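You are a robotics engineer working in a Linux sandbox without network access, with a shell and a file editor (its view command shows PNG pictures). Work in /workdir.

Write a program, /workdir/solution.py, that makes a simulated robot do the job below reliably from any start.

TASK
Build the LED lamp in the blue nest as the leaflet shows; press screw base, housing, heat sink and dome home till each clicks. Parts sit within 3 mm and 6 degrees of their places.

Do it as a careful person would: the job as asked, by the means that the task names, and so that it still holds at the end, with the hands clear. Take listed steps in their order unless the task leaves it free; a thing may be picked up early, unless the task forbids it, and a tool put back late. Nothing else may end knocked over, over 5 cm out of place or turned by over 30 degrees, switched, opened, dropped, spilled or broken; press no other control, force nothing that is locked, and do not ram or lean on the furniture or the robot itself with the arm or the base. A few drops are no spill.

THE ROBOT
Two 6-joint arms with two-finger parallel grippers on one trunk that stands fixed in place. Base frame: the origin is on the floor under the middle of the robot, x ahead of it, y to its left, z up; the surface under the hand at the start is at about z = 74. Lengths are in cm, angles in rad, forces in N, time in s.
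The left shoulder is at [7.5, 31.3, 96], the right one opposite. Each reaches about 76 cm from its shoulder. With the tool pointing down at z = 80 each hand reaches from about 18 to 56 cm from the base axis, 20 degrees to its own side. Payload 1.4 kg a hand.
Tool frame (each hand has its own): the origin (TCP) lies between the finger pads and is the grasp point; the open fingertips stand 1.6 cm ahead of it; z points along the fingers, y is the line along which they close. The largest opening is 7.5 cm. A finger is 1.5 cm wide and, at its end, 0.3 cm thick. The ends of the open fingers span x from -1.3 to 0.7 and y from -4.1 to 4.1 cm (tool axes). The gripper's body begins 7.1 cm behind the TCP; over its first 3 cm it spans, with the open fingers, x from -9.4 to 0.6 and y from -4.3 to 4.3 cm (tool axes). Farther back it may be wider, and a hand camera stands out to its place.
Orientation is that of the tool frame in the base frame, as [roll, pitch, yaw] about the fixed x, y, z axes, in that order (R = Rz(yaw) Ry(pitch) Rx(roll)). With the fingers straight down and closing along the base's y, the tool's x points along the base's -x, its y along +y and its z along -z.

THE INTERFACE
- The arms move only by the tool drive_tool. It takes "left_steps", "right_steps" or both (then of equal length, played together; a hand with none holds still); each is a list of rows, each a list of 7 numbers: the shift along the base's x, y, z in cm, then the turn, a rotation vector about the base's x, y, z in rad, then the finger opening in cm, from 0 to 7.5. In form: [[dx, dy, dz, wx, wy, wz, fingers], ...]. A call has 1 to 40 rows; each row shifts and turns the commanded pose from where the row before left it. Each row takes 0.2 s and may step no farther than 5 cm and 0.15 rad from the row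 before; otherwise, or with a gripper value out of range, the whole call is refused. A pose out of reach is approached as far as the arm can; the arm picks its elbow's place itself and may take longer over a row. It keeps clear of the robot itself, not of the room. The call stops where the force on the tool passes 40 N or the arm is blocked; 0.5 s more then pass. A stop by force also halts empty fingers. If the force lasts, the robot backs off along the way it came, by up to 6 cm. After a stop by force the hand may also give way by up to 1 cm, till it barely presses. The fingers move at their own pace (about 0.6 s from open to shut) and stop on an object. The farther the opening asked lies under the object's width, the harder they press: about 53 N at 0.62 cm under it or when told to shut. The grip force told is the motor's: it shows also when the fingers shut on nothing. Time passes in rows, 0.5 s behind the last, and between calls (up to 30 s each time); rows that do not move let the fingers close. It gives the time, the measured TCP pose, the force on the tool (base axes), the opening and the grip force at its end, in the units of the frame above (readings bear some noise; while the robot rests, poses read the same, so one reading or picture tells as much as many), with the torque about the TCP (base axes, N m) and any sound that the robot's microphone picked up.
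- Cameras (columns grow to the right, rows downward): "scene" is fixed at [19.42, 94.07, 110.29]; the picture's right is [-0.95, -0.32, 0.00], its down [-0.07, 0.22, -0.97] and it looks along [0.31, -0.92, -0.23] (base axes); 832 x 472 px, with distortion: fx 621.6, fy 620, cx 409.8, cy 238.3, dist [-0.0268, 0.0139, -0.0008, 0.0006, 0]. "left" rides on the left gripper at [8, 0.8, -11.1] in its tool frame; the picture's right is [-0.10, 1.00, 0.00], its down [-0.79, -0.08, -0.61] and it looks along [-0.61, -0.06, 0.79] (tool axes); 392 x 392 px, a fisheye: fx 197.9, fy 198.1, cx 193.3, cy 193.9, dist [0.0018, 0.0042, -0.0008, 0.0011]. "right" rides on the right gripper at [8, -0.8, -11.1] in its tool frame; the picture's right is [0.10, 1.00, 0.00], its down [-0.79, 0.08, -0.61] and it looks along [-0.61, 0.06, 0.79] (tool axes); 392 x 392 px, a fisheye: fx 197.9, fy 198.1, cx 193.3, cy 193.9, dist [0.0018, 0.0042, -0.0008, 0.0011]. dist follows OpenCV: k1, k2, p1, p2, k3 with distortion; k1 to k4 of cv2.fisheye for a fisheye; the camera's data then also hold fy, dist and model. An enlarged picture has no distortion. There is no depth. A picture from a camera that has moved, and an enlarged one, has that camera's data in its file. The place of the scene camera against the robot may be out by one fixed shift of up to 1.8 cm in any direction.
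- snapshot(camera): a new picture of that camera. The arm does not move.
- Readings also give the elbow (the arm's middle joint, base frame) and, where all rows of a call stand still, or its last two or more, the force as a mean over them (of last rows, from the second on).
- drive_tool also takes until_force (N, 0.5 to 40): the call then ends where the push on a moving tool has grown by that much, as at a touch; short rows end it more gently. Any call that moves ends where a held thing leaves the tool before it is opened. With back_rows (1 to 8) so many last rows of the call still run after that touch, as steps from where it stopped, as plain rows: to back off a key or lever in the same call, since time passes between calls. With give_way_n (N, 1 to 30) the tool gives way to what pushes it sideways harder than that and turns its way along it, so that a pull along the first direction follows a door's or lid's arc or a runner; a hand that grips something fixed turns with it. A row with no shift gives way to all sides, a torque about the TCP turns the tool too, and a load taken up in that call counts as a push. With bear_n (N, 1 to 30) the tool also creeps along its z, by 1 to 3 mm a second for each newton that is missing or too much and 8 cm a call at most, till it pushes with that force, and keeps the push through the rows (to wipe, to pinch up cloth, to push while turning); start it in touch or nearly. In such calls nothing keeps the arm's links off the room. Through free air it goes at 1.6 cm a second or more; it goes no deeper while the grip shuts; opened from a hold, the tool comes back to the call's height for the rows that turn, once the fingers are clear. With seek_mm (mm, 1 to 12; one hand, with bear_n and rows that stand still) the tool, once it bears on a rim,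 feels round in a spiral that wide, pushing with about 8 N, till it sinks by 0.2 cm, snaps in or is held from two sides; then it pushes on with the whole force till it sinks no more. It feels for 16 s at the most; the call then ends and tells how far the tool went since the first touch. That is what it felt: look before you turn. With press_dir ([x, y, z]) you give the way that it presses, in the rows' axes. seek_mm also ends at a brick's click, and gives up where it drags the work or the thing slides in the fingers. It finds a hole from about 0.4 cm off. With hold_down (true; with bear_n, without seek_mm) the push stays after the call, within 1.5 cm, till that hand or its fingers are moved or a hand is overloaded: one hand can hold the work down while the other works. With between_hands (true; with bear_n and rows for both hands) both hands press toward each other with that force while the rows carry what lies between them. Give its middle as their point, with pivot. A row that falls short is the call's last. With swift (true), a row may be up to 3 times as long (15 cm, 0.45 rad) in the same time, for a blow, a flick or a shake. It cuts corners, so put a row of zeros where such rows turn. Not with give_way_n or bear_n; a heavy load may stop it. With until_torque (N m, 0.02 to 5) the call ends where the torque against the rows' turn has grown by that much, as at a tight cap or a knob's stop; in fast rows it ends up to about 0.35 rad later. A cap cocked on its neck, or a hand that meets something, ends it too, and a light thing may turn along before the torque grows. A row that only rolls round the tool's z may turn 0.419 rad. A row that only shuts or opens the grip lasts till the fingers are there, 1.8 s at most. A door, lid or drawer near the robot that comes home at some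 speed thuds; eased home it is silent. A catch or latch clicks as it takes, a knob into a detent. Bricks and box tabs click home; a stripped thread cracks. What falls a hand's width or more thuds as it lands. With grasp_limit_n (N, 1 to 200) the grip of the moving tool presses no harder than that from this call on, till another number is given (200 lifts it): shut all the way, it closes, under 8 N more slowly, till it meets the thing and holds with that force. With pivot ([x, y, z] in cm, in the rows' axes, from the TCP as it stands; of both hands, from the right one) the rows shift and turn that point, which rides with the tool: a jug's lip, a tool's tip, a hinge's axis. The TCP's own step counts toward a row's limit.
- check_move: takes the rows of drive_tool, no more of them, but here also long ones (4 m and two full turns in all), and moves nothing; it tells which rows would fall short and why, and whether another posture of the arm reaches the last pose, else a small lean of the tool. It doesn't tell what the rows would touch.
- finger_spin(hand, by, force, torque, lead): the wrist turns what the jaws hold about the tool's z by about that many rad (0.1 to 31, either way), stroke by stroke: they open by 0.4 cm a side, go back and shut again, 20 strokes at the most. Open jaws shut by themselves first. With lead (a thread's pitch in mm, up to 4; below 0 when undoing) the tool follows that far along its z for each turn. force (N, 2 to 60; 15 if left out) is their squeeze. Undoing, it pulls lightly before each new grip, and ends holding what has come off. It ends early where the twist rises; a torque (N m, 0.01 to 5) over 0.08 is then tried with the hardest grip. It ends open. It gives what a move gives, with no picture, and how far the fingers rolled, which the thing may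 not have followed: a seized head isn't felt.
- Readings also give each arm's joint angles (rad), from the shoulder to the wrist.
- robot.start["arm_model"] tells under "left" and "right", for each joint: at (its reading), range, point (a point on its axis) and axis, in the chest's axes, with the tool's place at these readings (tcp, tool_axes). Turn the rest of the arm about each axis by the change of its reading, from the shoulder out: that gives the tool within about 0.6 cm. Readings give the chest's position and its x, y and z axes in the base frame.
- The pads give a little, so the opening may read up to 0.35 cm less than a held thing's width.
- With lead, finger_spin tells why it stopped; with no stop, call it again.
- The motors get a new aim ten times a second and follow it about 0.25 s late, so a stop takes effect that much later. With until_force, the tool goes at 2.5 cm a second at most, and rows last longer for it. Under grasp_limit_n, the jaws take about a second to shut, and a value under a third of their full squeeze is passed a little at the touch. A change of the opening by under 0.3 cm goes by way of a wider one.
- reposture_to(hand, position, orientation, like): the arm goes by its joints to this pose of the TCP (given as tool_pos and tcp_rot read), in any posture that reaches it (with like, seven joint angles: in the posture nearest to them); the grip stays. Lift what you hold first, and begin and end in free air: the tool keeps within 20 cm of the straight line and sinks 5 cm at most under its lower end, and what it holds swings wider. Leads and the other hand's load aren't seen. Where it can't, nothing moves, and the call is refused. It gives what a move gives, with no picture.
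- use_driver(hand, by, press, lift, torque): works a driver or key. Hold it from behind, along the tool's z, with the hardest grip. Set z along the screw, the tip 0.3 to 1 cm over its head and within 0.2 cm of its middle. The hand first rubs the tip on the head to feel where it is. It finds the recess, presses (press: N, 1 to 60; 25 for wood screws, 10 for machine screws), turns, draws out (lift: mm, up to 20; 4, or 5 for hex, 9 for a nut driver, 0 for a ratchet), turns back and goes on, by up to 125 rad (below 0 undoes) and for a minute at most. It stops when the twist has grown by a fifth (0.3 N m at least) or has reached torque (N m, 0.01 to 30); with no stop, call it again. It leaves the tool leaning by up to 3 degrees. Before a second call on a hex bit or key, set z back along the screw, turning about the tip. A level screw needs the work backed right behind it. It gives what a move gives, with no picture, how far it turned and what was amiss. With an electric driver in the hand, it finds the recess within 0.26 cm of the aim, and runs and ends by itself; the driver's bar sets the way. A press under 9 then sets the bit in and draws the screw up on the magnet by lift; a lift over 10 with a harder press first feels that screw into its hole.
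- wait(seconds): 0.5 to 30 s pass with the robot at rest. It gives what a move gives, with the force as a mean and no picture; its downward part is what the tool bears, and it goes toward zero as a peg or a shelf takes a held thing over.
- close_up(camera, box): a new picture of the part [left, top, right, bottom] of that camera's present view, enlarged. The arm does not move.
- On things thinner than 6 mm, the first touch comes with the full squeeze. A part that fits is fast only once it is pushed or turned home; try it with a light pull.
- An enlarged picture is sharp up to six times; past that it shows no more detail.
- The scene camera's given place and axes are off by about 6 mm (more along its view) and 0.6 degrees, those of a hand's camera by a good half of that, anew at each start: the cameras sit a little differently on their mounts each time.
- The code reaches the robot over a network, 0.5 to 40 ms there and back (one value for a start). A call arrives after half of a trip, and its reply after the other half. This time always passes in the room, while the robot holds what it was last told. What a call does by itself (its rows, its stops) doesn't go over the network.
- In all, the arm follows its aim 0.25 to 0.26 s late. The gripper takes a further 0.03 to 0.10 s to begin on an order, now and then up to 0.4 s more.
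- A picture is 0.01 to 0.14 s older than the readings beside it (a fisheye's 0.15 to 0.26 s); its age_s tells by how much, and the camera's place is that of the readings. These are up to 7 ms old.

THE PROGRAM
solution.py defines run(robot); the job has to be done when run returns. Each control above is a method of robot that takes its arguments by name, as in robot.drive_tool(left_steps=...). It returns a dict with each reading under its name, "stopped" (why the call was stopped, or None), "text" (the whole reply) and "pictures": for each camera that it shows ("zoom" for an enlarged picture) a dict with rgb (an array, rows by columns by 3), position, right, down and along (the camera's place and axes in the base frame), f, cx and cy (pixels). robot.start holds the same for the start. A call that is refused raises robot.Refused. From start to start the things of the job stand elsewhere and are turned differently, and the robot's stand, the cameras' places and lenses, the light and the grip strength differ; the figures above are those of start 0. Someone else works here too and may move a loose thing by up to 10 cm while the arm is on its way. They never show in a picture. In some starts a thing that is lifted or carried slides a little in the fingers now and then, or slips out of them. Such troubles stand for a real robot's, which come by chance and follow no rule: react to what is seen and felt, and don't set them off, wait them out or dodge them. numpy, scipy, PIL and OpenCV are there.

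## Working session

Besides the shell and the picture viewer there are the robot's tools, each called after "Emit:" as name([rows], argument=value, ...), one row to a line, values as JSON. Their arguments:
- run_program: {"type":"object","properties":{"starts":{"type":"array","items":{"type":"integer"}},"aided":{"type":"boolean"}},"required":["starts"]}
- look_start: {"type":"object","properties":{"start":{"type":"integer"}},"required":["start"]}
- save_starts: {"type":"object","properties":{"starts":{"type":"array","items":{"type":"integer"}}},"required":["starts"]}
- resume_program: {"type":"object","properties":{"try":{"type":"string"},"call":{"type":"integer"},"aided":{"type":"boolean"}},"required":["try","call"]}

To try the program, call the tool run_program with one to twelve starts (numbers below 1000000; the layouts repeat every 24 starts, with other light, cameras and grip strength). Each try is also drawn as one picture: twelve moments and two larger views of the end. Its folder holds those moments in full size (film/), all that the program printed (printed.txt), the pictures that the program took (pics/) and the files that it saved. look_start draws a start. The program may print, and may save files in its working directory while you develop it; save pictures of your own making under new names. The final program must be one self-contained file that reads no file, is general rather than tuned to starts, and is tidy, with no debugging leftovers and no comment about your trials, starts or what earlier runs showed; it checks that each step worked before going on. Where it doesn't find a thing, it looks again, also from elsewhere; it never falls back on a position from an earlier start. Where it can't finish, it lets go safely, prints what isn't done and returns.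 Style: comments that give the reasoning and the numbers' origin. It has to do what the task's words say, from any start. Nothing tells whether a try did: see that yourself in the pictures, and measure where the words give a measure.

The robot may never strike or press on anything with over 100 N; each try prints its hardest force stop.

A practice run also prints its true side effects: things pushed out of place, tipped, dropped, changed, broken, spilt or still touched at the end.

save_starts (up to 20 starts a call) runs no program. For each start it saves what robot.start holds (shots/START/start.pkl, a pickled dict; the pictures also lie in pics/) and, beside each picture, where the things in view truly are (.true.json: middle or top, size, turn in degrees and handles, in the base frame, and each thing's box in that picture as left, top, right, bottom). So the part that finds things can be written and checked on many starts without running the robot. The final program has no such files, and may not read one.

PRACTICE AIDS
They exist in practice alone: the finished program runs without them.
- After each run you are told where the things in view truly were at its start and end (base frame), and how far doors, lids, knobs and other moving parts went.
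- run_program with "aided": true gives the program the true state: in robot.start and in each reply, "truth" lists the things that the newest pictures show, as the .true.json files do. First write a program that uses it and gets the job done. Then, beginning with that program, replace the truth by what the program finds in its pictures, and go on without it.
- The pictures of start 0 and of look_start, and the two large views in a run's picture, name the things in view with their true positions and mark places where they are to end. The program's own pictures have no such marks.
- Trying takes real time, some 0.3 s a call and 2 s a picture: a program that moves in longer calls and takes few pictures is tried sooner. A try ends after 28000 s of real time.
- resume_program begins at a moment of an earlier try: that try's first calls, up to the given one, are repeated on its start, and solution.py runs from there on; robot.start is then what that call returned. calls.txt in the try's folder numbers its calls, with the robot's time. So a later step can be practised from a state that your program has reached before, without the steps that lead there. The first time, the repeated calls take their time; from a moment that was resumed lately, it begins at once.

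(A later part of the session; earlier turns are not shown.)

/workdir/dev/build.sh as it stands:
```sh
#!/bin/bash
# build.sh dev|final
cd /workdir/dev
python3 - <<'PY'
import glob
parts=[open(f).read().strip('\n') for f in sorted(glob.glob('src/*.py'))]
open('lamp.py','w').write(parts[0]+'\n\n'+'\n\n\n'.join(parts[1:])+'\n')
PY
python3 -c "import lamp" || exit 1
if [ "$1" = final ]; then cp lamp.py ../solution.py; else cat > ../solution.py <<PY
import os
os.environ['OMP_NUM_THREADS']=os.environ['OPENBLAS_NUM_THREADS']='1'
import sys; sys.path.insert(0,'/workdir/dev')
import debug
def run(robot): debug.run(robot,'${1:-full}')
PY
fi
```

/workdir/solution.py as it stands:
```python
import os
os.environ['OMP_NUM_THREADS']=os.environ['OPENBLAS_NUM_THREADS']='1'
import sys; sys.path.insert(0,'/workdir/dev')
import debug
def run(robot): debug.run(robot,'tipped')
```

```bash
cd /workdir/dev && cat src/5_bench.py
```

```text
# ---------------------------------------------------------------- the bench


class Bench:
    """The two arms, and what is known of the things before them."""

    def __init__(self, robot):
        readings = dict(robot.start)
        self.arms = [Arm(robot, side, readings, self.hear) for side in ("left", "right")]
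        self.where = {}  # the last seen pose of each kind
        self.done = []  # the parts that are in the lamp
        self.caught = set()  # those whose catch holds
        self.in_work = None

    def hear(self, sound):
        """Keep count of the catches. The nest's is by far the weakest: about 1 N against the
        lamp's side undoes it. So what the part in work does not explain is put down to it."""
        if sound == "snap":
            self.caught.add(BASE if self.in_work in self.caught else self.in_work)
        elif sound == "pop" and self.caught:
            topmost = max(self.caught, key=PARTS.index)
            self.caught.discard(BASE if BASE in (*self.caught, self.in_work) else topmost)

    def other(self, arm):
        return self.arms[arm is self.arms[0]]

    def hands(self):
        return [arm.hand() for arm in self.arms]

    def node(self, kind, shift=0.0, tilt=0.0, show=True):
        return Node(self.where[kind], kind.solids, shift, np.array([1, 1, kind.keyed]) * tilt, show)

    def scenery(self, but):
        """All other things, as far as they may hide one."""
        return [self.node(kind, show=False) for kind in (NEST, *PARTS) if kind in self.where and kind is not but]

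    def lamp(self, play):
        """What stands in the nest, to be fitted: the clicked parts as one body, the loose ones singly."""
        nodes = {NEST: self.node(NEST)}
        if self.done:
            nodes[BASE] = joined([self.node(part) for part in self.done if part.clicks], 0.04, (0.015, 0.015, 0))
            nodes[BASE].guess = self.seat_of(BASE)
        nodes.update({part: self.node(part, play, 0.3 * play) for part in self.done if not part.clicks})
        return nodes

    def note_lamp(self, nodes):
        """Take over the lamp's fitted poses. What was not seen has moved with the base."""
        if self.done:
            change = nodes[BASE].T @ inverse(self.where[BASE])
            for part in self.done:
                seen = part in nodes and nodes[part].quality > 0.5
                self.where[part] = nodes[part].T if seen else change @ self.where[part]

    def seat_of(self, part):
        """Where a part belongs: on the lamp's axis, turned like the thing that it goes into."""
        foot = NEST if part is BASE else BASE
        turned = heading(inverse(self.where[foot]) @ self.where[part.on]) if part.on in self.done else 0.0
        return self.where[foot] @ pose((part.seat - foot.seat) * UP) @ spun(turned)

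    def seated(self, part):
        """A part's pose on its seat, turned as it was last seen."""
        seat = self.seat_of(part)
        return seat @ spun(heading(inverse(seat) @ self.where[part]))

    def lamp_top(self):
        return max(self.where[kind][2, 3] + kind.height for kind in (NEST, *self.done))

    # ------------------------------------------------------------ getting about

    def park(self, arm, tilt=0.4):
        """Draw a hand back to its own side; first the other, if that stands in its way."""
        x, y = (self.other(arm).tool - arm.tool)[:2, 3]
        if x < -8 and arm.sign * y > -6:
            self.park(self.other(arm))
        self.travel(arm, pose((30, 33 * arm.sign, TABLE + 22), tool_axes(-0.3 * arm.sign, tilt)))

    def travel(self, arm, goal, hanging=1.8):
        """Go up, across and down, with all that hangs under the TCP clear of parts and lamp."""
        start = arm.tool
        if np.linalg.norm(difference(goal, start) * (1, 1, 1, 10, 10, 10)) < 1.5:
            return
        way = np.linspace(start[:2, 3], goal[:2, 3], 20)
        top = TABLE + ON_HOLDER[BOARD][2, 3] + BOARD.height
        if self.done and np.linalg.norm(way - self.where[NEST][:2, 3], axis=1).min() < 18:
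            top = max(top, self.lamp_top())
        level = top + hanging + 2.0
        if start[2, 3] < level - 0.7:
            arm.go(arm.aloft(start, level), 1.5)
        swing = facing(goal) - facing(start)
        if abs(swing) > 2.5:  # the short way round might run the wrist into its stop
            arm.go(pose((*way[10], level + 1), turn(swing / 2 * UP) @ start[:3, :3]))
        if goal[2, 3] < level - 0.7:
            arm.go(arm.aloft(goal, level))
        arm.go(goal)

    def room(self, points, but=None):
        """The least distance of these points from everything on the table except one part."""
        posts = [(self.where[kind][:3, 3], kind.radius, kind.height)
                 for kind in PARTS if kind in self.where and kind is not but]
        # The lamp gets a wider berth, as a light touch may topple it.
        posts += [(self.where[kind][:3, 3], kind.radius + 0.4, kind.height + 0.4) for kind in self.done[1:]]
        posts += [(self.where[NEST][:3, 3], 2.4, NEST.height)]
        posts += [(apply(self.where[NEST], (x, y, 0)), 2.4, 1.0) for x in (-3.5, 0, 3.5) for y in (-2, 2)]
        if HOLDER in self.where:
            posts += [(apply(self.where[HOLDER], (5.4, 0, 0)), 2.0, 2.0)]
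        gaps = [np.maximum(np.linalg.norm(points[:, :2] - foot[:2], axis=1) - radius,
                           points[:, 2] - foot[2] - height).min() for foot, radius, height in posts]
        # The robot's own stand ends at x = 15.3, 12 cm over the table.
        return min(*gaps, np.maximum(points[:, 0] - 16.0, points[:, 2] - TABLE - 13).min())

    def behind_lamp(self, place, radius):
        """Whether a thing here could only be gripped with the tipped hand's body against the lamp."""
        return np.linalg.norm(place[:2] - self.where[NEST][:2, 3] - (6.5, 0)) < radius + 5.5

    def hidden(self, part, eye, margin):
        """The share of a part's outline, widened by a margin, that other things hide from there."""
        sight = apply(self.where[part], part.bounds(margin)) - eye
        far = np.linalg.norm(sight, axis=1)
        return np.any([thing.depth(eye, unit(sight)) < far - 2 for thing in self.scenery(part)], axis=0).mean()

    # ------------------------------------------------------------ finding things

    def calibrate_mount(self, arm):
        """Find where the camera sits on its hand, from the outline of the open fingers."""
        outline = np.array(FINGER_OUTLINE) + (0, arm.opening / 2, 0)
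        sides = [outline, outline * (1, -1, 1)]
        fingers = Node(np.eye(4), [Wire(side) for side in sides])
        for attempt in range(4):
            # Each time the hand looks down more steeply, for another background.
            self.park(arm, tilt=0.4 - 0.15 * attempt)
            view = arm.close_up(apply(arm.tool, np.vstack(sides) * (1, 1.15, 1)))
            guesses = [pose(far * arm.mount[:3, 2]) for far in np.linspace(-1.4, 1.4, 15)]
            T = search(view, arm.mount, fingers.solids, guesses, [], 1.2, 0.06)[0]
            camera = Node(inverse(T) @ arm.mount, shift=0.4, tilt=0.003)
            fit([(view, camera)], [fingers], 0.12)
            if camera.quality > 0.85:
                arm.mount = camera.T
                return

    def sight_nest(self, arm, reach):
        """Correct an arm's drift by the nest, which is screwed down. Tells whether it was seen."""
        nest, others = self.node(NEST), self.hands() + self.scenery(NEST)
        view = arm.close_up(apply(nest.T, np.vstack([ring(6.8 + reach / 2, 0), ring(3 + reach / 2, 4.5)])))
        guesses = [T @ spun(a) for T in along_sight(nest.T, arm.camera, reach, 0.75) for a in (0, -0.05, 0.05)]
        best = Node(arm.camera)
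        for T in search(view, arm.camera, NEST.solids, guesses, others, reach)[:4]:
            camera = Node(nest.T @ inverse(T) @ arm.camera, shift=1.5, tilt=0.06)
            fit([(view, camera)], [nest, *others], 0.35)
            best = max(best, camera, key=lambda node: node.quality)
            if best.quality > 0.75:
                break
        if best.quality > 0.55:
            arm.camera_is_at(best.T)
            arm.drift_at_nest = arm.drift.copy()
        return best.quality > 0.55

    def take_bearings(self, arm):
        """Sight the nest after a long move, by which an arm's drift changes by up to 3 cm."""
        if not (self.sight_nest(arm, 3.0) or self.find_nest(arm, arm.snapshot()) and self.sight_nest(arm, 1.0)):
            raise Trouble("the nest is not to be seen")

    def lamp_stands(self, arm):
        """Whether the dome is seen within 1 cm of its place; that far the loose lamp can lean."""
        seat = raised(self.where[NEST], DOME.seat)
        view = arm.close_up(apply(seat, DOME.bounds(1.5)))
        return recognise(DOME, view, arm.camera, [seat], self.hands(), 1.0)[0] > 0.45

    def find_nest(self, arm, overview):
        """Find the nest by its blue. It stands level on the table, which shows how the camera leans."""
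        spots = spots_on_table(overview, arm.camera, self.hands(), is_blue)
        for spot in sorted(spots[:4], key=lambda s: s[0]):  # the leaflet's blue lies farther off
            view = arm.close_up(spot + NEST.bounds(2))
            guesses = [pose(spot) @ spun(a) for a in np.radians(range(-180, 0, 5))]
            nest = Node(search(view, arm.camera, NEST.solids, guesses, self.hands(), 2.5, 0.2)[0],
                        NEST.solids, 4.0, 0.1)
            fit([(view, Node(arm.camera))], [nest, *self.hands()], 0.5)
            if nest.quality < 0.6 or not has_colours(NEST.marks, view, arm.camera, nest.T, self.hands()):
                continue
            if NEST not in self.where:
                eye = arm.tool[:3, 3]
                level = pose(eye, turn(np.cross(nest.T[:3, 2], UP))) @ pose(-eye) @ nest.T
                self.where[NEST] = upright(raised(level, TABLE - level[2, 3]))
            same = min((self.where[NEST] @ spun(a) for a in (0, np.pi)),
                       key=lambda T: abs(wrapped(heading(T) - heading(nest.T))))
            arm.camera_is_at(same @ inverse(nest.T) @ arm.camera)
            arm.drift_at_nest = arm.drift.copy()
            return True
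        return False

    def identify(self, arm, spot, kinds):
        """Which part stands at this spot, by the shapes of these kinds. Gives (score, part, pose)."""
        view = arm.close_up(spot + np.vstack([ring(5, 0), ring(4, 5)]))
        results = []
        for kind, poses in STANCES:
            if kind in kinds:
                rise, guesses = poses[0][2, 3], [pose(spot) @ T for T in poses]
                score, T = recognise(kind, view, arm.camera, guesses, self.hands(), 3.0, TABLE + rise)
                # A wrong part only fits when it is put too near or too far, off the table.
                score *= -1.5 < T[2, 3] - TABLE < rise + 1.5
                results.append((score, BASE if kind is TIPPED else kind, T))
        return max(results, key=lambda result: result[0])

    def find_holder(self, arm, spot):
        """Whether the holder lies at this spot. The driver board is too thin to be found without it."""
        view = arm.close_up(spot + ring(14, 1))
        guesses = [pose(spot) @ spun(a) for a in np.radians(range(0, 360, 4))]
        score, T = recognise(HOLDER, view, arm.camera, guesses, self.hands(), 7.0, TABLE)
        if score > 0.55:
            self.where[HOLDER] = upright(at_level(HOLDER, T, arm.camera, TABLE))
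            self.where[BOARD] = self.where[HOLDER] @ ON_HOLDER[BOARD]
        return score > 0.55

    def look_round(self, arm, kinds, scores):
        """Take a closer look at each patch on the table that no known thing explains."""
        overview = arm.snapshot()
        if not self.find_nest(arm, overview) and NEST not in self.where:
            return
        tried = []
        while len(tried) < 16:
            known = [self.node(kind) for kind in scores if scores[kind] > 0.75]
            spots = spots_on_table(overview, arm.camera, self.hands() + known, lambda rgb: ~is_green(rgb))
            spots = [spot for spot in spots if all(np.linalg.norm(spot - old) > 2.5 for old in tried)]
            if not spots:
                return
            tried.append(spots[0])
            score, part, T = self.identify(arm, spots[0], kinds)
            if score > scores.get(part, 0.6):
                scores[part], self.where[part] = score, T
            if (score < 0.6 or part is DIODES) and BOARD not in scores and self.find_holder(arm, spots[0]):
                scores[BOARD] = 1.0
            if BOARD in scores and DIODES in scores:
                scores[HOLDER] = 1.0

    def survey(self, wanted, first=0):
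        """Look over the table, from one place after another, until the wanted parts are found."""
        for part in wanted:
            self.where.pop(part, None)
        scores = dict.fromkeys([NEST, *self.done], 1.0)
        kinds = {*PARTS, TIPPED} if wanted == [BASE] else {*PARTS} - {*self.done}
        # (x, y to the arm's own side, height, yaw toward the middle, tilt) of the hand
        places = ((36, 14, 26, 0.2, 0.3), (30, 16, 21, 0.3, 0.0), (44, 26, 22, 0.0, 0.35), (44, 6, 22, 0.7, 0.45))
        posts = [(arm, pose((x, y * arm.sign, TABLE + height), tool_axes(-yaw * arm.sign, tilt)))
                 for x, y, height, yaw, tilt in places for arm in self.arms]
        for arm, post in posts[first:] + posts[:first]:
            self.park(self.other(arm))
            self.travel(arm, post)
            arm.open_wide()
            self.look_round(arm, kinds, scores)
            if all(part in self.where for part in wanted):
                return
```

```bash
cd /workdir/dev && sed -n 1,400p src/6_job.py
```

```text
# ---------------------------------------------------------------- the job


def grip_on(part, yaw, tilt):
    """The tool's pose in the part's frame: pads on its axis, fingertips at their height."""
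    axes = tool_axes(yaw, tilt)
    lowest = min((axes @ (x, 0, 1.55))[2] for x in (-0.5, 0.65))
    return pose(np.r_[-(axes @ PAD)[:2], part.tips - lowest], axes)


class Step:
    """One step of the leaflet: a part is fetched and seated."""

    # Ever smaller demands on a grip: cm of room round the hand, rad to spare in the joints, share out of sight.
    DEMANDS = ((1.2, 0.23, 0.2), (1.2, 0.17, 0.2), (0.5, 0.17, 0.35), (0.5, 0.1, 0.35), (0.3, 0.05, 0.35),
               (-0.2, 0, 0.6))

    def __init__(self, bench, part):
        self.bench, self.where, self.part = bench, bench.where, part
        self.arm = self.watcher = None
        self.grip = None  # the tool's planned pose in the part's frame
        self.end = 0.0  # the part's planned turn on its seat
        self.held = None  # the part's pose in the hand
        self.taken_at = None  # the tool's pose, as read, and the part's when it left the table
        self.at_lamp = False
        self.searches = self.snags = 0

    def run(self):
        """Work until the part sits; each round goes on from where the last one left it."""
        self.bench.in_work, troubled = self.part, False
        for _ in range(10):
            with reported():
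                if troubled:
                    self.draw_back()
                troubled = True
                if self.held is None and self.at_lamp:
                    if self.sits_right():
                        self.bench.done.append(self.part)
                        return
                    self.take()
                else:
                    if self.held is None:
                        self.pick(keyed=self.part.keyed or self.part is SLEEVE)
                    self.carry()
                self.insert()
                self.release()
                troubled = False
        self.let_go()
        raise Trouble(f"the {self.part.name} could not be seated")

    def set_aside(self):
        """If the growing lamp would bar the way to the part, move the part to the nearest bare spot."""
        for _ in range(3):
            with reported():
                self.locate()
                if not self.bench.behind_lamp(self.where[self.part][:3, 3], self.part.radius):
                    return
                self.pick(keyed=False)
                self.put_down(self.bare_spot())
                return
            self.let_go()

    def bare_spot(self):
        """Carry the part over the nearest free table, and see that it is bare. Gives the shift to there."""
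        bench, arm, part, stood = self.bench, self.arm, self.part, self.where[self.part]
        grip = stood @ inverse(self.held)
        bulk = np.vstack([apply(stood, part.bounds()), apply(grip, hand_points(7.5))])
        floor = apply(stood, np.vstack([ring(r, 0) for r in (1, 2.5, part.radius + 1.5)]))
        for shift in np.vstack([ring(far, 0, 24) for far in range(6, 36, 2)]):
            if ((stood - self.where[NEST])[0, 3] + shift[0] < 2  # farther back stands the leaflet
                    and bench.room(bulk + shift, part) > 3 and arm.reaches(pose(shift + 8 * UP) @ grip, 0.2)):
                bench.travel(arm, pose(shift + 8 * UP) @ grip, hanging=np.linalg.norm(self.held[:3, 3]))
                view = arm.snapshot()
                if is_green(view.colours(view.pixels(apply(inverse(arm.camera), floor + shift)))).mean() > 0.95:
                    return shift
        raise Trouble(f"there is no bare spot for the {part.name}")

    # ------------------------------------------------------------ picking

    def plan(self, keyed):
        """Choose the easiest arm and grip that take the part and bring it home."""
        bench, part = self.bench, self.part
        here, seat = upright(self.where[part]), upright(bench.seat_of(part))
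        options = []
        for arm in bench.arms:
            take, put = arm.bearing(here[:3, 3]), arm.bearing(seat[:3, 3])
            # The farther an arm is stretched, the coarser it moves; that counts most at the lamp.
            stretch = (arm.stretch(here[:3, 3]) + 1.5 * arm.stretch(seat[:3, 3])) / 20
            if part.keyed:
                yaws = np.arange(0, 2, 1 / len(part.widths)) * np.pi
            else:
                yaws = take - heading(here) + np.radians(range(-120, 121, 10))
            for yaw in yaws:
                for end in [0, np.pi] if keyed else [put - heading(seat) - yaw]:
                    twists = wrapped(np.array([heading(here) + yaw - take, heading(seat) + end + yaw - put]))
                    # Tipped by about 0.5 rad, the hand reaches far and its camera sees into the seat.
                    for tilt in np.radians([10, 20, 27, 33, 39, 45]):
                        cost = twists ** 2 @ (1, 1.5) + 12 * (tilt - 0.5) ** 2 + stretch
                        options.append((cost, arm, grip_on(part, yaw, tilt), end))
        options.sort(key=lambda option: option[0])
        hand = hand_points(max(part.widths) + 1.8)
        for room, spare, hidden in self.DEMANDS:
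            for _, arm, grip, end in options:
                take, put = here @ grip, seat @ spun(end) @ grip
                if (bench.room(apply(take, hand), part) > room
                        and all(bench.hidden(part, (raised(take, h) @ arm.mount)[:3, 3], room) < hidden
                                for h in (0, 4))
                        and all(arm.reaches(T, spare)
                                for T in (raised(put, part.entry + 3), raised(take, 7), take, put))):
                    self.arm, self.watcher, self.grip, self.end = arm, bench.other(arm), grip, end
                    return
        del self.where[part]
        raise Trouble(f"there is no way to reach the {part.name}")

    def sight(self, reach):
        """See where the part stands on the table, from close by. Gives the picture."""
        part, camera, T = self.part, self.arm.camera, self.where[self.part]
        view = self.arm.close_up(apply(T, part.bounds(reach)))
        others = self.bench.hands() + self.bench.scenery(part)
        if reach > 1:  # after a long move, the hand's height is as uncertain as its place
            # Seen from its edge, the driver board is like any straight line: its holder shows where it is.
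            kind, place = (HOLDER, ON_HOLDER[BOARD]) if part is BOARD else (part, np.eye(4))
            guesses = along_sight(T @ inverse(place), camera, reach, 0.6)
            found, T = recognise(kind, view, camera, guesses, others, reach)
            T, reach = T @ place, 0.5
        else:
            found = 1.0
        guesses = [T]
        if part is BOARD:  # the camera's lean of some degrees would mix up its many upright edges
            guesses = [upright(T) @ pose(axes=turn((lean, 0, 0))) for lean in np.linspace(-0.09, 0.09, 5)]
            others.append(Node(T @ inverse(ON_HOLDER[BOARD]), HOLDER.solids, show=False))
        score, self.where[part] = max(
            (recognise(part, view, camera, [guess], others, reach, T[2, 3]) for guess in guesses),
            key=lambda result: result[0])
        if min(found, score) < 0.45:
            del self.where[part]
            raise Trouble(f"the {part.name} is not where it was seen")
        return view

    def follow(self, reach):
        """Sight the part where it stands still: what seems its shift is the arm's error."""
        if self.at_lamp:
            self.measure(reach)
            return
        before = self.where[self.part]
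        self.sight(reach)
        self.arm.drift[:3] -= (self.where[self.part] - before)[:3, 3]
        self.where[self.part] = pose(before[:3, 3], self.where[self.part][:3, :3])

    def hover(self, over):
        """Bring the open hand to this pose, or as far above it as is safe, and sight the part."""
        bench = self.bench
        while bench.room(apply(over, hand_points(7.5))) < 2.2:  # the arm may be out by 2 cm
            over = raised(over, 0.3)
        bench.park(self.watcher)
        self.arm.open_wide()
        bench.travel(self.arm, over)
        if np.linalg.norm((over - self.where[NEST])[:2, 3]) < 11 and bench.sight_nest(self.arm, 3.0):
            self.sight(3.0)
        else:
            self.follow(3.0)

    def read_ribs(self):
        """Turn the sleeve's frame to its slot. Seen along the slot, the ribs hardly show."""
        self.plan(keyed=False)
        arm, evidence = self.arm, np.zeros(len(RIB_TURNS))
        for twist in (0, 0.7, -0.7, 0.35, -0.35, 1.1, -1.1):
            over = raised(upright(self.where[SLEEVE]) @ spun(twist) @ self.grip, 6.2)
            hidden = self.bench.hidden(SLEEVE, (over @ arm.mount)[:3, 3], 0.5)
            if twist and (hidden > 0.35 or not arm.reaches(over)):
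                continue
            self.hover(over)
            view = self.sight(0.5)
            others = self.bench.hands() + self.bench.scenery(SLEEVE)
            evidence += rib_evidence(view, arm.camera, self.where[SLEEVE], others)
            best = RIB_TURNS[evidence.argmax()]
            rivals = evidence[np.abs(wrapped(RIB_TURNS - best, np.pi)) > 0.25]
            if evidence.max() > 1.5 * rivals.max() + 0.08:
                break
        self.where[SLEEVE] = self.where[SLEEVE] @ spun(wrapped(best, np.pi))

    def grip_error(self):
        """How far the tool is beside and above its planned grip."""
        error = difference(self.arm.tool, upright(self.where[self.part]) @ self.grip)
        return np.linalg.norm(error[:2]), error[2]

    def reach_round(self):
        """Steer the open fingers down round the part, with a look after each step."""
        steering = Steering(self.arm)
        clear = self.part.clear + 0.4
        aside, above = self.grip_error()
        for attempt in range(22):
            if above > clear + 0.6:
                height = max(clear, above - 2.0 * (attempt == 0 or aside < 0.6))
            elif aside < 0.35:  # half of the gap beside each finger
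                height = 0.0 if above < 0.7 else 0.35
            else:
                height = np.clip(above, 0, clear)
            steering.toward(raised(upright(self.where[self.part]) @ self.grip, height), 0.8)
            self.follow(0.8)
            aside, above = self.grip_error()
            if aside < 0.1 + 0.01 * attempt and abs(above) < 0.1 + 0.005 * attempt:
                return
        raise Trouble(f"the fingers do not come to the {self.part.name}")

    def holds(self):
        # The pads give, so the opening reads up to 0.35 cm under the width.
        return -0.45 < self.arm.opening - self.part.width(self.grip) < 0.25

    def take(self):
        """Shut the fingers on the part, again if they sit badly."""
        arm, part, width = self.arm, self.part, self.part.width(self.grip)
        for attempt in range(3):
            # Fingers that are already beside the part must not close in on it from one side.
            lopsided = abs((inverse(arm.tool) @ self.where[part])[1, 3]) * (self.grip_error()[1] < part.clear)
            arm.set_fingers(width + (1.2 if part is DIODES else 1.6) + 2 * lopsided)
            self.reach_round()
            arm.set_fingers(max(width - 0.7, 0), rows=6, grasp_limit_n=part.squeeze)
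            arm.set_fingers(0, rows=1)
            self.follow(0.8)
            aside, above = self.grip_error()
            # Fingertips 0.25 cm too low would land on the lamp before the part is home.
            if self.holds() and aside < 0.4 and -0.2 - 0.04 * attempt < above < 0.25 + 0.08 * attempt:
                self.held = inverse(arm.tool) @ self.where[part]
                return
        raise Trouble(f"the fingers get no good hold of the {part.name}")

    def locate(self):
        if self.part not in self.where:
            self.bench.survey([self.part], first=self.searches)  # a view that misled once would do so again
            self.searches += 1
        if self.part not in self.where:
            raise Trouble(f"the {self.part.name} is nowhere to be seen")

    def pick(self, keyed):
        part = self.part
        self.locate()
        if part is BASE and self.where[part][2, 2] < np.cos(np.pi / 8):
            Righting(self.bench, part).run()
        if keyed and part is SLEEVE:
            self.read_ribs()
        for _ in range(2):
            planned = self.where[part]
            self.plan(keyed)
            self.hover(raised(upright(planned) @ self.grip, part.clear + 1.2))
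            if np.linalg.norm((self.where[part] - planned)[:2, 3]) < 0.6:
                break
        self.take()
        self.taken_at = self.arm.read, self.where[part]
        self.arm.go(raised(self.arm.tool, 2.5), 0.5)
        self.check_grip()

    def check_grip(self):
        if self.held is not None and not self.holds():
            self.held = None
            if self.at_lamp:  # then it has most likely dropped onto its seat
                self.where[self.part] = raised(self.where[self.part], -self.offset()[2, 3])
            else:
                del self.where[self.part]
            raise Trouble(f"the {self.part.name} has slipped out of the fingers")

    # ------------------------------------------------------------ seeing the part at the lamp

    def post_watcher(self, tool):
        """Put the free hand where its camera sees the lamp square to the working hand's view."""
        bench, watcher = self.bench, self.watcher
        height = max(bench.lamp_top() + 3, TABLE + 11)
        for angle in np.radians([85, 70, 100, 55]):
            yaw = facing(tool) - watcher.sign * angle
            place = self.where[NEST][:2, 3] - 14.5 * np.array([np.cos(yaw), np.sin(yaw)])
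            T = pose((*place, height), tool_axes(yaw, 0.55))
            if watcher.reaches(T) and bench.room(apply(T, hand_points(7.5))) > 1.5:
                break
        watcher.open_wide()
        watcher.drift = watcher.drift_at_nest.copy()
        bench.travel(watcher, T)
        bench.take_bearings(watcher)

    def track(self):
        """Let a held part go with the hand; gives its pose."""
        if self.held is not None:
            self.where[self.part] = self.arm.tool @ self.held
        return self.where[self.part]

    def sunk(self):
        """Whether the part is the driver board, so deep in the sleeve that only its tab shows."""
        return self.part is BOARD and self.at_lamp and self.offset()[2, 3] < 0.8

    def covered(self):
        """Whether the fingers hide even that tab."""
        return self.sunk() and self.grip_error()[1] < 0.6

    def search_both(self, views, lamp, reach):
        """Find the lamp and then the part in both close-ups, roughly. Gives the part's pose."""
        part, whole = self.part, joined(list(lamp.values()))
        for arm, view in zip((self.arm, self.watcher), views):
            others = [Node(self.track(), part.solids), *self.bench.hands()]
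            guesses = along_sight(whole.T, arm.camera, 0.7 * reach, 0.3)
            found = search(view, arm.camera, whole.solids, guesses, others, reach, 0.06)[0]
            arm.camera_is_at(whole.T @ inverse(found) @ arm.camera)
        T, others = self.track(), [whole, *self.bench.hands()]
        if self.sunk():  # a free search would find its few edges anywhere
            return T if self.covered() else self.find_tab(views)
        # The hand's own camera gives a line of sight; the other tells where on it the part is,
        # and in a wide search also how it has swung between the pads.
        for swings in ((0, -0.1, 0.1, -0.2, 0.2), (0,))[reach <= 1:]:
            T = search(views[0], self.arm.camera, part.solids, [T], others, reach, 0.06)[0]
            middle = pose(part.height / 2 * UP)
            guesses = [moved(guess, np.r_[0, 0, 0, swing * self.arm.tool[:3, 1]]) @ inverse(middle)
                       for swing in swings for guess in along_sight(T @ middle, self.arm.camera, 1.0, 0.125)]
            T = search(views[1], self.watcher.camera, part.solids, guesses, others, 0.1, 0.06)[0]
        return T

    def find_tab(self, views):
        """The driver board tips from side to side in its slot, farther than a fit follows. Try each lean."""
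        others = self.bench.hands() + self.bench.scenery(BOARD)

        def score(T):
            return sum(edge_score(view, arm.camera, Node(T, BOARD.solids), others)
                       for view, arm in zip(views, (self.arm, self.watcher)))

        T = self.bench.seated(BOARD)
        for axis in np.eye(3)[[0, 1, 0]]:  # in steps of 0.5 mm at its top
            T = max((T @ pose(axes=turn(0.008 * k * axis)) for k in sorted(range(-6, 7), key=abs)), key=score)
        return max(self.where[BOARD], T, key=score)

    def match(self, reach, least):
        """Fit lamp, part and cameras to a close-up from each hand. The fit is taken only if each
        picture bears out at least this share of the lamp's edges, and of the part's."""
        bench, part, arms = self.bench, self.part, (self.arm, self.watcher)
        points = np.vstack([apply(self.track(), part.bounds(0.4 + reach)),
                            apply(self.where[NEST], ring(2.9 + reach, NEST.height))])
        views = [arm.close_up(points) for arm in arms]
        lamp = bench.lamp(0.08 if reach else 0.02)
        guess = self.search_both(views, lamp, reach) if reach else self.where[part]
        thing = Node(guess, part.solids, 0.3, np.array([1, 1, part.keyed]) * 0.05, show=not self.covered())
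        spreads = [(0.3, 0.012)] * 2 if reach else [(0.15, 0.005), (0.03, 0.0)]
        cameras = [Node(arm.camera, (), *spread) for arm, spread in zip(arms, spreads)]
        fit(list(zip(views, cameras)), [thing, *lamp.values(), *bench.hands()], 0.2 if reach else 0.15)
        matched, seen = np.vstack([thing.tally, cameras[0].tally + cameras[1].tally - thing.tally]).T
        if np.min((matched + 8) / (seen + 8)) < least:  # a handful of points tells nothing
            return False
        for arm, camera in zip(arms, cameras[:2 if reach else 1]):
            arm.camera_is_at(camera.T)
        bench.note_lamp(lamp)
        if seen[:2].sum() < 40:
            self.track()
        else:
            self.where[part] = thing.T
            if self.held is not None:
                self.held = inverse(self.arm.tool) @ thing.T
        if part is DIODES and self.offset()[2, 3] > part.entry + 0.4:
            self.where[BOARD] = self.find_tab(views)
        return True

    def measure(self, reach=0.0):
        """See the part and the lamp, searching more widely if they are not where expected."""
        # A true fit bears out 0.6 to 0.95 of the edges, one that is 2 mm out under 0.4.
        for reach, least in ((reach, 0.62), (1.0, 0.55), (1.5, 0.5), (0.5, 0.42)):
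            if reach > 1:
                for arm in self.bench.arms:
                    self.bench.sight_nest(arm, 3.0)
            if self.match(reach, least):
                return
        raise Trouble(f"the {self.part.name} is not to be made out at the lamp")

    # ------------------------------------------------------------ placing

    def offset(self):
        """The part's pose on its seat, without such turns about its axis as do not matter."""
        part = self.part
        T = inverse(self.bench.seat_of(part)) @ self.where[part]
        spare = heading(T) - (wrapped(heading(T), np.pi) if part.keyed or part is SLEEVE else 0)
        return T @ spun(-spare)

    def way_in(self):
        """Where over its seat the part should be: off the axis while it has a loose thing to enter."""
        part = self.part
        # The driver board's tab is dark on dark and may be misjudged: after a snag the axis gets a try.
        if self.offset()[2, 3] < part.entry - 0.5 or part is DIODES and self.snags % 2:
            return np.zeros(2)
        top = apply(inverse(self.bench.seat_of(part)) @ self.where[part.on], part.on.height * UP)
        return np.clip(top[:2], -0.2, 0.2)  # the sleeve's play in its socket

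    def tool_for(self, height):
        """The tool's pose that puts the held part square over its seat, at this height."""
        bench, seat = self.bench, self.bench.seat_of(self.part)
        goal = seat @ pose((*self.way_in(), height)) @ inverse(seat @ self.offset()) @ self.arm.tool
        if bench.done and height < self.part.entry:
            # A hand that followed the lamp as it pushed it would tip it: lead it back instead.
            tip = difference(bench.seat_of(BASE), self.where[BASE])[3:]
            tip *= max(1 - 0.01 / (np.linalg.norm(tip) + 1e-9), 0)
            goal = moved(self.where[BASE], np.r_[0, 0, 0, tip]) @ inverse(self.where[BASE]) @ goal
        return goal

    def carry(self):
        """Bring the part over the lamp and the other hand's camera beside it."""
        bench, arm = self.bench, self.arm
        seat = upright(bench.seat_of(self.part)) @ spun(self.end)
        over = raised(seat, bench.lamp_top() + 2.0 - seat[2, 3]) @ inverse(self.held)
```

```bash
cd /workdir/dev && sed -n 400,680p src/6_job.py
```

```text
        over = raised(seat, bench.lamp_top() + 2.0 - seat[2, 3]) @ inverse(self.held)
        arm.drift = arm.drift_at_nest.copy()
        bench.travel(arm, over, hanging=np.linalg.norm(self.held[:3, 3]))
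        self.check_grip()
        self.track()
        self.post_watcher(over)
        bench.take_bearings(arm)
        self.measure(0.8)
        self.at_lamp = True

    def insert(self):
        """Lower the part, with a look after each step, until it is home or sticks."""
        arm, part, caught = self.arm, self.part, self.bench.caught
        steering, seen_home, on_rim, leeway, in_doubt = Steering(arm), 0, 0, 0.08, False
        self.snags = 0
        for attempt in range(60):
            offset = self.offset()
            aside, height = np.linalg.norm(offset[:2, 3] - self.way_in()), offset[2, 3]
            gap = height - part.entry
            if gap > 0.4:
                arm.trim_lead()
            pushed, on_rim = -arm.lead[2], (on_rim + 1) * (abs(gap) < 0.1)
            # Once the base is loose under the housing, the next click may be its own.
            in_doubt |= part is HOUSING and not caught
            if part.clicks:
                # A click may go unheard. On the catch's nose a part stands 0.05 to 0.1 cm too high.
                seen_home = (seen_home + 1) * (pushed > 1.0 and height < 0.04)
                if seen_home > 1 or seen_home and pushed > 2.2:
                    caught.add(part)
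                if part in caught and (pushed > 1.7 or not in_doubt):
                    return
            elif height < 0.15:
                # No wall centres the diode board: it stays where the hand leaves it.
                if part is not DIODES or aside < leeway:
                    return
                leeway += 0.02
            # The catches take 2 to 4 N; from about 11 N on the lamp tips in the nest.
            if pushed > (2.2 if part.clicks and height < 0.3 else 1.2) or gap < 0 and aside > 0.45 or on_rim > 5:
                self.snags += 1
                if self.snags > 1 and gap < -0.3:  # it will stay there for a new grip
                    return
                arm.relax(lift=0.6)
                steering = Steering(arm)
            else:
                if gap < -0.2:
                    goal = max(height - 0.6, -0.25 if part.clicks else 0.03)
                elif gap < 0.45 and aside < (0.11 if gap > 0.1 else 0.15):  # the chamfers take 0.15 cm
                    goal = height - 0.3
                else:
                    goal = min(height, part.entry + max(0.25, 2 * aside, 0.35 * gap, gap - 1.5))
                steering.toward(self.tool_for(goal), pace=0.25)
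            self.check_grip()
            if attempt == 0:  # the first step turns the wrist through its play
                self.track()
                self.bench.sight_nest(arm, 1.5)
            self.measure()
        raise Trouble(f"the {part.name} does not go in")

    def release(self):
        arm, part, width = self.arm, self.part, self.part.width(self.grip)
        arm.relax()
        self.held = None
        if arm.opening < width + 0.8:
            if part is BOARD:  # opened wider in the sleeve's mouth, the fingertips would take it along
                arm.set_fingers(width + 0.5, rows=1)
                arm.go(raised(arm.tool, 0.8), 0.4)
            arm.set_fingers(width + 1.5, rows=3)
        arm.go(raised(arm.tool, part.clear + 1.7), 0.8)

    def sits_right(self):
        """Whether the released part is in its place. If it is not on the lamp at all, it is forgotten."""
        bench, part = self.bench, self.part
        self.arm.open_wide()
        bench.sight_nest(self.arm, 1.5)
        try:
            self.measure(0.4)
        except Trouble:
            self.where[part] = bench.seated(part)  # let go, it may have dropped or sprung there
            if part not in bench.caught and not self.match(0.4, 0.62):
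                self.at_lamp = False
                del self.where[part]
                raise
        if part.clicks:  # its catch holds it exactly in place
            if part in bench.caught:
                self.where[part] = bench.seat_of(part)
            return part in bench.caught
        error = difference(self.offset(), np.eye(4))
        # A little inside the task's 3 mm and 6 degrees, for what the cameras may be out.
        return np.linalg.norm(error[:3]) < 0.25 and np.linalg.norm(error[3:]) < np.radians(5)

    def draw_back(self):
        """Get clear after a trouble. A held part stays in the hand unless it is well into the lamp."""
        for arm in self.bench.arms:
            arm.relax()
        if self.arm is None:
            return
        with reported():
            self.check_grip()
        if self.held is None or self.at_lamp and self.offset()[2, 3] < self.part.entry - 0.3:
            self.release()

    def put_down(self, shift):
        """Stand the part on the table, this far from where it was taken."""
        arm, (read, stood) = self.arm, self.taken_at
        self.bench.park(self.watcher)
        over = pose(shift + 2 * UP) @ moved(read, arm.drift)
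        self.bench.travel(arm, over, hanging=np.linalg.norm(self.held[:3, 3]))
        for _ in range(16):
            if arm.lead[2] > -0.8:  # about 2 N more than friction
                arm.step(np.r_[-0.3 * UP, 0, 0, 0])
        self.where[self.part] = pose(shift) @ stood
        self.release()

    def let_go(self):
        self.draw_back()
        if self.held is not None:
            self.put_down(np.zeros(3))


class Righting(Step):
    """Stands a tipped base up: shut fingertips dip into its mouth and draw the upper lip over."""

    # From its foot: out to the side that it leans to, and up. The lip is at (1.0, 2.7).
    WAY = ((2.6, 4.6), (2.6, 3.6), (2.6, 2.7), (2.3, 2.15), (-0.2, 2.15), (0.3, 1.7))

    def run(self):
        self.arm, axes = self.choose_hand()
        self.watcher = self.bench.other(self.arm)
        self.hover(self.way(axes)[0])
        self.arm.set_fingers(0)
        steering = Steering(self.arm)
        try:
            for stage in range(len(self.WAY)):
                if stage < 4:  # from then on the base moves
                    self.follow(1.5)
                steering.toward(self.way(axes)[stage], pace=0.15)
        finally:  # fingers that opened in its mouth would fling it away
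            self.arm.go(raised(self.arm.tool, 2.5), 0.5)
        self.where[BASE] = pose((*self.where[BASE][:2, 3], TABLE))  # the pick's first look checks this

    def sight(self, reach):
        """At a wrong distance the thread still fits, one turn out. So each distance is fitted by itself."""
        camera, others = self.arm.camera, self.bench.hands() + self.bench.scenery(BASE)
        view = self.arm.close_up(apply(self.where[BASE], TIPPED.bounds(reach)))
        score, self.where[BASE] = max(
            (recognise(TIPPED, view, camera, [guess], others, reach)
             for guess in along_sight(self.where[BASE], camera, reach + 0.6, 0.6)), key=lambda result: result[0])
        if score < 0.6:
            del self.where[BASE]
            raise Trouble("the tipped screw base is not where it was seen")

    def way(self, axes):
        foot, side = self.where[BASE][:3, 3], unit(self.where[BASE][:3, 2] * (1, 1, 0))
        return [pose(foot + out * side + up * UP - axes @ TIP, axes) for out, up in self.WAY]

    def choose_hand(self):
        """The nearer arm and the least twisted hand that have room, reach and a clear view all the way."""
        bench, foot = self.bench, self.where[BASE][:3, 3]
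        for twist in (0, 0.4, -0.4, 0.8, -0.8):
            for arm in sorted(bench.arms, key=lambda arm: arm.stretch(foot)):
                for tilt in (0.5, 0.25, 0.7, 0.0):
                    axes = tool_axes(arm.bearing(foot) + twist, tilt)
                    if all(bench.room(apply(T, hand_points(0)), BASE) > 0.6 and arm.reaches(T, 0.1)
                           and bench.hidden(BASE, (T @ arm.mount)[:3, 3], 0.3) < 0.35 for T in self.way(axes)):
                        return arm, axes
        del self.where[BASE]
        raise Trouble("there is no way to reach the tipped screw base")


class Pinch:
    """Clicks the base home under the lamp. Its catch answers only to a push on the base itself,
    so two shut hands pinch it between nest and housing and bear down."""

    # Over the nest's foot. Under 3.65 the fingertips meet the nest; over 4.2 they lift the housing.
    LEVEL = 4.0

    def __init__(self, bench):
        self.bench, self.arms, self.nest = bench, bench.arms, bench.where[NEST][:3, 3]
        self.loose = BASE not in bench.caught
        # A nearly straight arm moves in jerks; it bends more if its hand comes a little from the front.
        self.yaw = 0.0
        while self.yaw < 0.3 and not all(arm.reaches(self.fingertips_at(arm, 1.5, self.LEVEL), 0.27)
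                                         for arm in self.arms):
            self.yaw += 0.04

    def run(self):
        self.bench.in_work = BASE
        for arm in self.arms:
            self.bench.park(arm)
        try:
            for arm in self.arms:
                self.approach(arm)
            self.bear_down()
        finally:
            self.withdraw()

    def fingertips_at(self, arm, radius, level):
        lean = turn((-0.85 * arm.sign, 0, 0))  # clear of the housing's flare
        axes = turn(self.yaw * arm.sign * UP) @ lean @ tool_axes(0, 0)
        return pose(self.nest + (0, arm.sign * radius, level) - axes @ TIP, axes)

    def sight(self, arm):
        """Where a hand's fingertips truly are, from the nest's foot."""
        if not self.bench.sight_nest(arm, 1.0):
            self.bench.take_bearings(arm)
        return apply(arm.tool, TIP) - self.nest

    def approach(self, arm):
        self.bench.travel(arm, self.fingertips_at(arm, 9, 12))
        self.bench.take_bearings(arm)
        if not self.bench.lamp_stands(arm):
            raise Trouble("the lamp does not stand in the nest")
        arm.set_fingers(0)
        arm.go(self.fingertips_at(arm, 5, 6.5))
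        steering = Steering(arm)
        for radius in (3.5, 2.6, 2.1, 1.85, *[1.7] * 8):  # they touch at 1.5
            self.sight(arm)
            goal = self.fingertips_at(arm, radius, self.LEVEL + 0.5 * (radius - 1.7))
            if radius == 1.7 and np.abs(difference(goal, arm.tool)).max() < 0.12:
                return
            steering.toward(goal)

    def bear_down(self):
        for _ in range(24):
            if self.loose and BASE in self.bench.caught or min(arm.lead[2] for arm in self.arms) < -1.8:
                return
            tips = np.array([self.sight(arm) for arm in self.arms])
            if tips[:, 2].max() < 3.65:
                return
            # A tip creeps toward its command, so a command above it counts as height.
            creep = [max(arm.lead[2] + 0.1, 0) for arm in self.arms]
            higher = tips[:, 2] + creep - min(tips[:, 2].min(), self.LEVEL - 0.1)
            slack = [-arm.sign * arm.lead[1] < 0.9 for arm in self.arms]  # under 3 N, they slide
            for arm, tip, high, loose in zip(self.arms, tips, higher, slack):
                # A pinch at unequal heights would tip the lamp, one off its middle would turn it.
                inward = 0.2 * (loose and higher.max() < 0.2)
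                down = min(high, 0.25) * (high > 0.08) if any(slack) or higher.max() > 0.2 else 0.25
                arm.step(np.array([-0.5 * tip[0], -inward * arm.sign, -down, 0, 0, 0]))

    def withdraw(self):
        """Fingers under the housing must go out sideways before they may rise."""
        under = [arm for arm in self.arms if arm.tool[2, 3] < TABLE + 10]
        if len(under) == 2:  # both at once, as a push from one side undoes the catch
            left, right = ([np.r_[((0, 1.2 * arm.sign, 0, 0, 0, 0) - arm.lead) / 8, 0]] * 8 for arm in under)
            under[0].drive(left, **under[1].order(right))
        for arm in under:
            arm.go(self.fingertips_at(arm, 4, 5), 0.5)
            arm.go(self.fingertips_at(arm, 9, 12))
            arm.open_wide()


def build(bench):
    for arm in bench.arms:
        bench.calibrate_mount(arm)
    bench.survey(PARTS)
    Step(bench, BASE).run()
    for part in (SLEEVE, SINK, DOME):
        Step(bench, part).set_aside()
    for part in PARTS[1:]:
        Step(bench, part).run()
    for attempt in range(5):
        if attempt == 0 or BASE not in bench.caught:  # its catch may also have let go unheard
            with reported():
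                Pinch(bench).run()


def run(robot):
    bench = Bench(robot)
    with reported():
        build(bench)
    for arm in bench.arms:
        with reported():
            bench.park(arm)
    undone = [part.name for part in PARTS if part not in (bench.caught if part.clicks else bench.done)]
    if undone:
        print(f"Not fitted, or not heard to click home: {', '.join(undone)}.")
    else:
        print("The lamp is built; screw base, housing, heat sink and dome are home.")
```

```bash
cd /workdir/dev && ./build.sh final && head -20 ../solution.py && grep -n "open(\|import " ../solution.py
```

```text
"""Builds the LED lamp in the blue nest, in the leaflet's order.

The joint readings are out by millimetres and degrees, while the parts fit with half a
millimetre of play. So every grip and every insertion is steered by sight: the known
shapes of nest and parts are fitted to the edges in close-ups from the hand cameras.
One hand carries a part; the other watches from the side, which gives the depth that
one camera lacks. Lengths are in cm, angles in rad, forces in N.
"""

import time
from contextlib import contextmanager
from dataclasses import dataclass

import cv2
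import numpy as np
from numpy.linalg import inv as inverse
from scipy.spatial import ConvexHull
from scipy.spatial.transform import Rotation

# ---------------------------------------------------------------- poses (4 x 4, cm)
10:import time
11:from contextlib import contextmanager
12:from dataclasses import dataclass
14:import cv2
15:import numpy as np
16:from numpy.linalg import inv as inverse
17:from scipy.spatial import ConvexHull
18:from scipy.spatial.transform import Rotation
```

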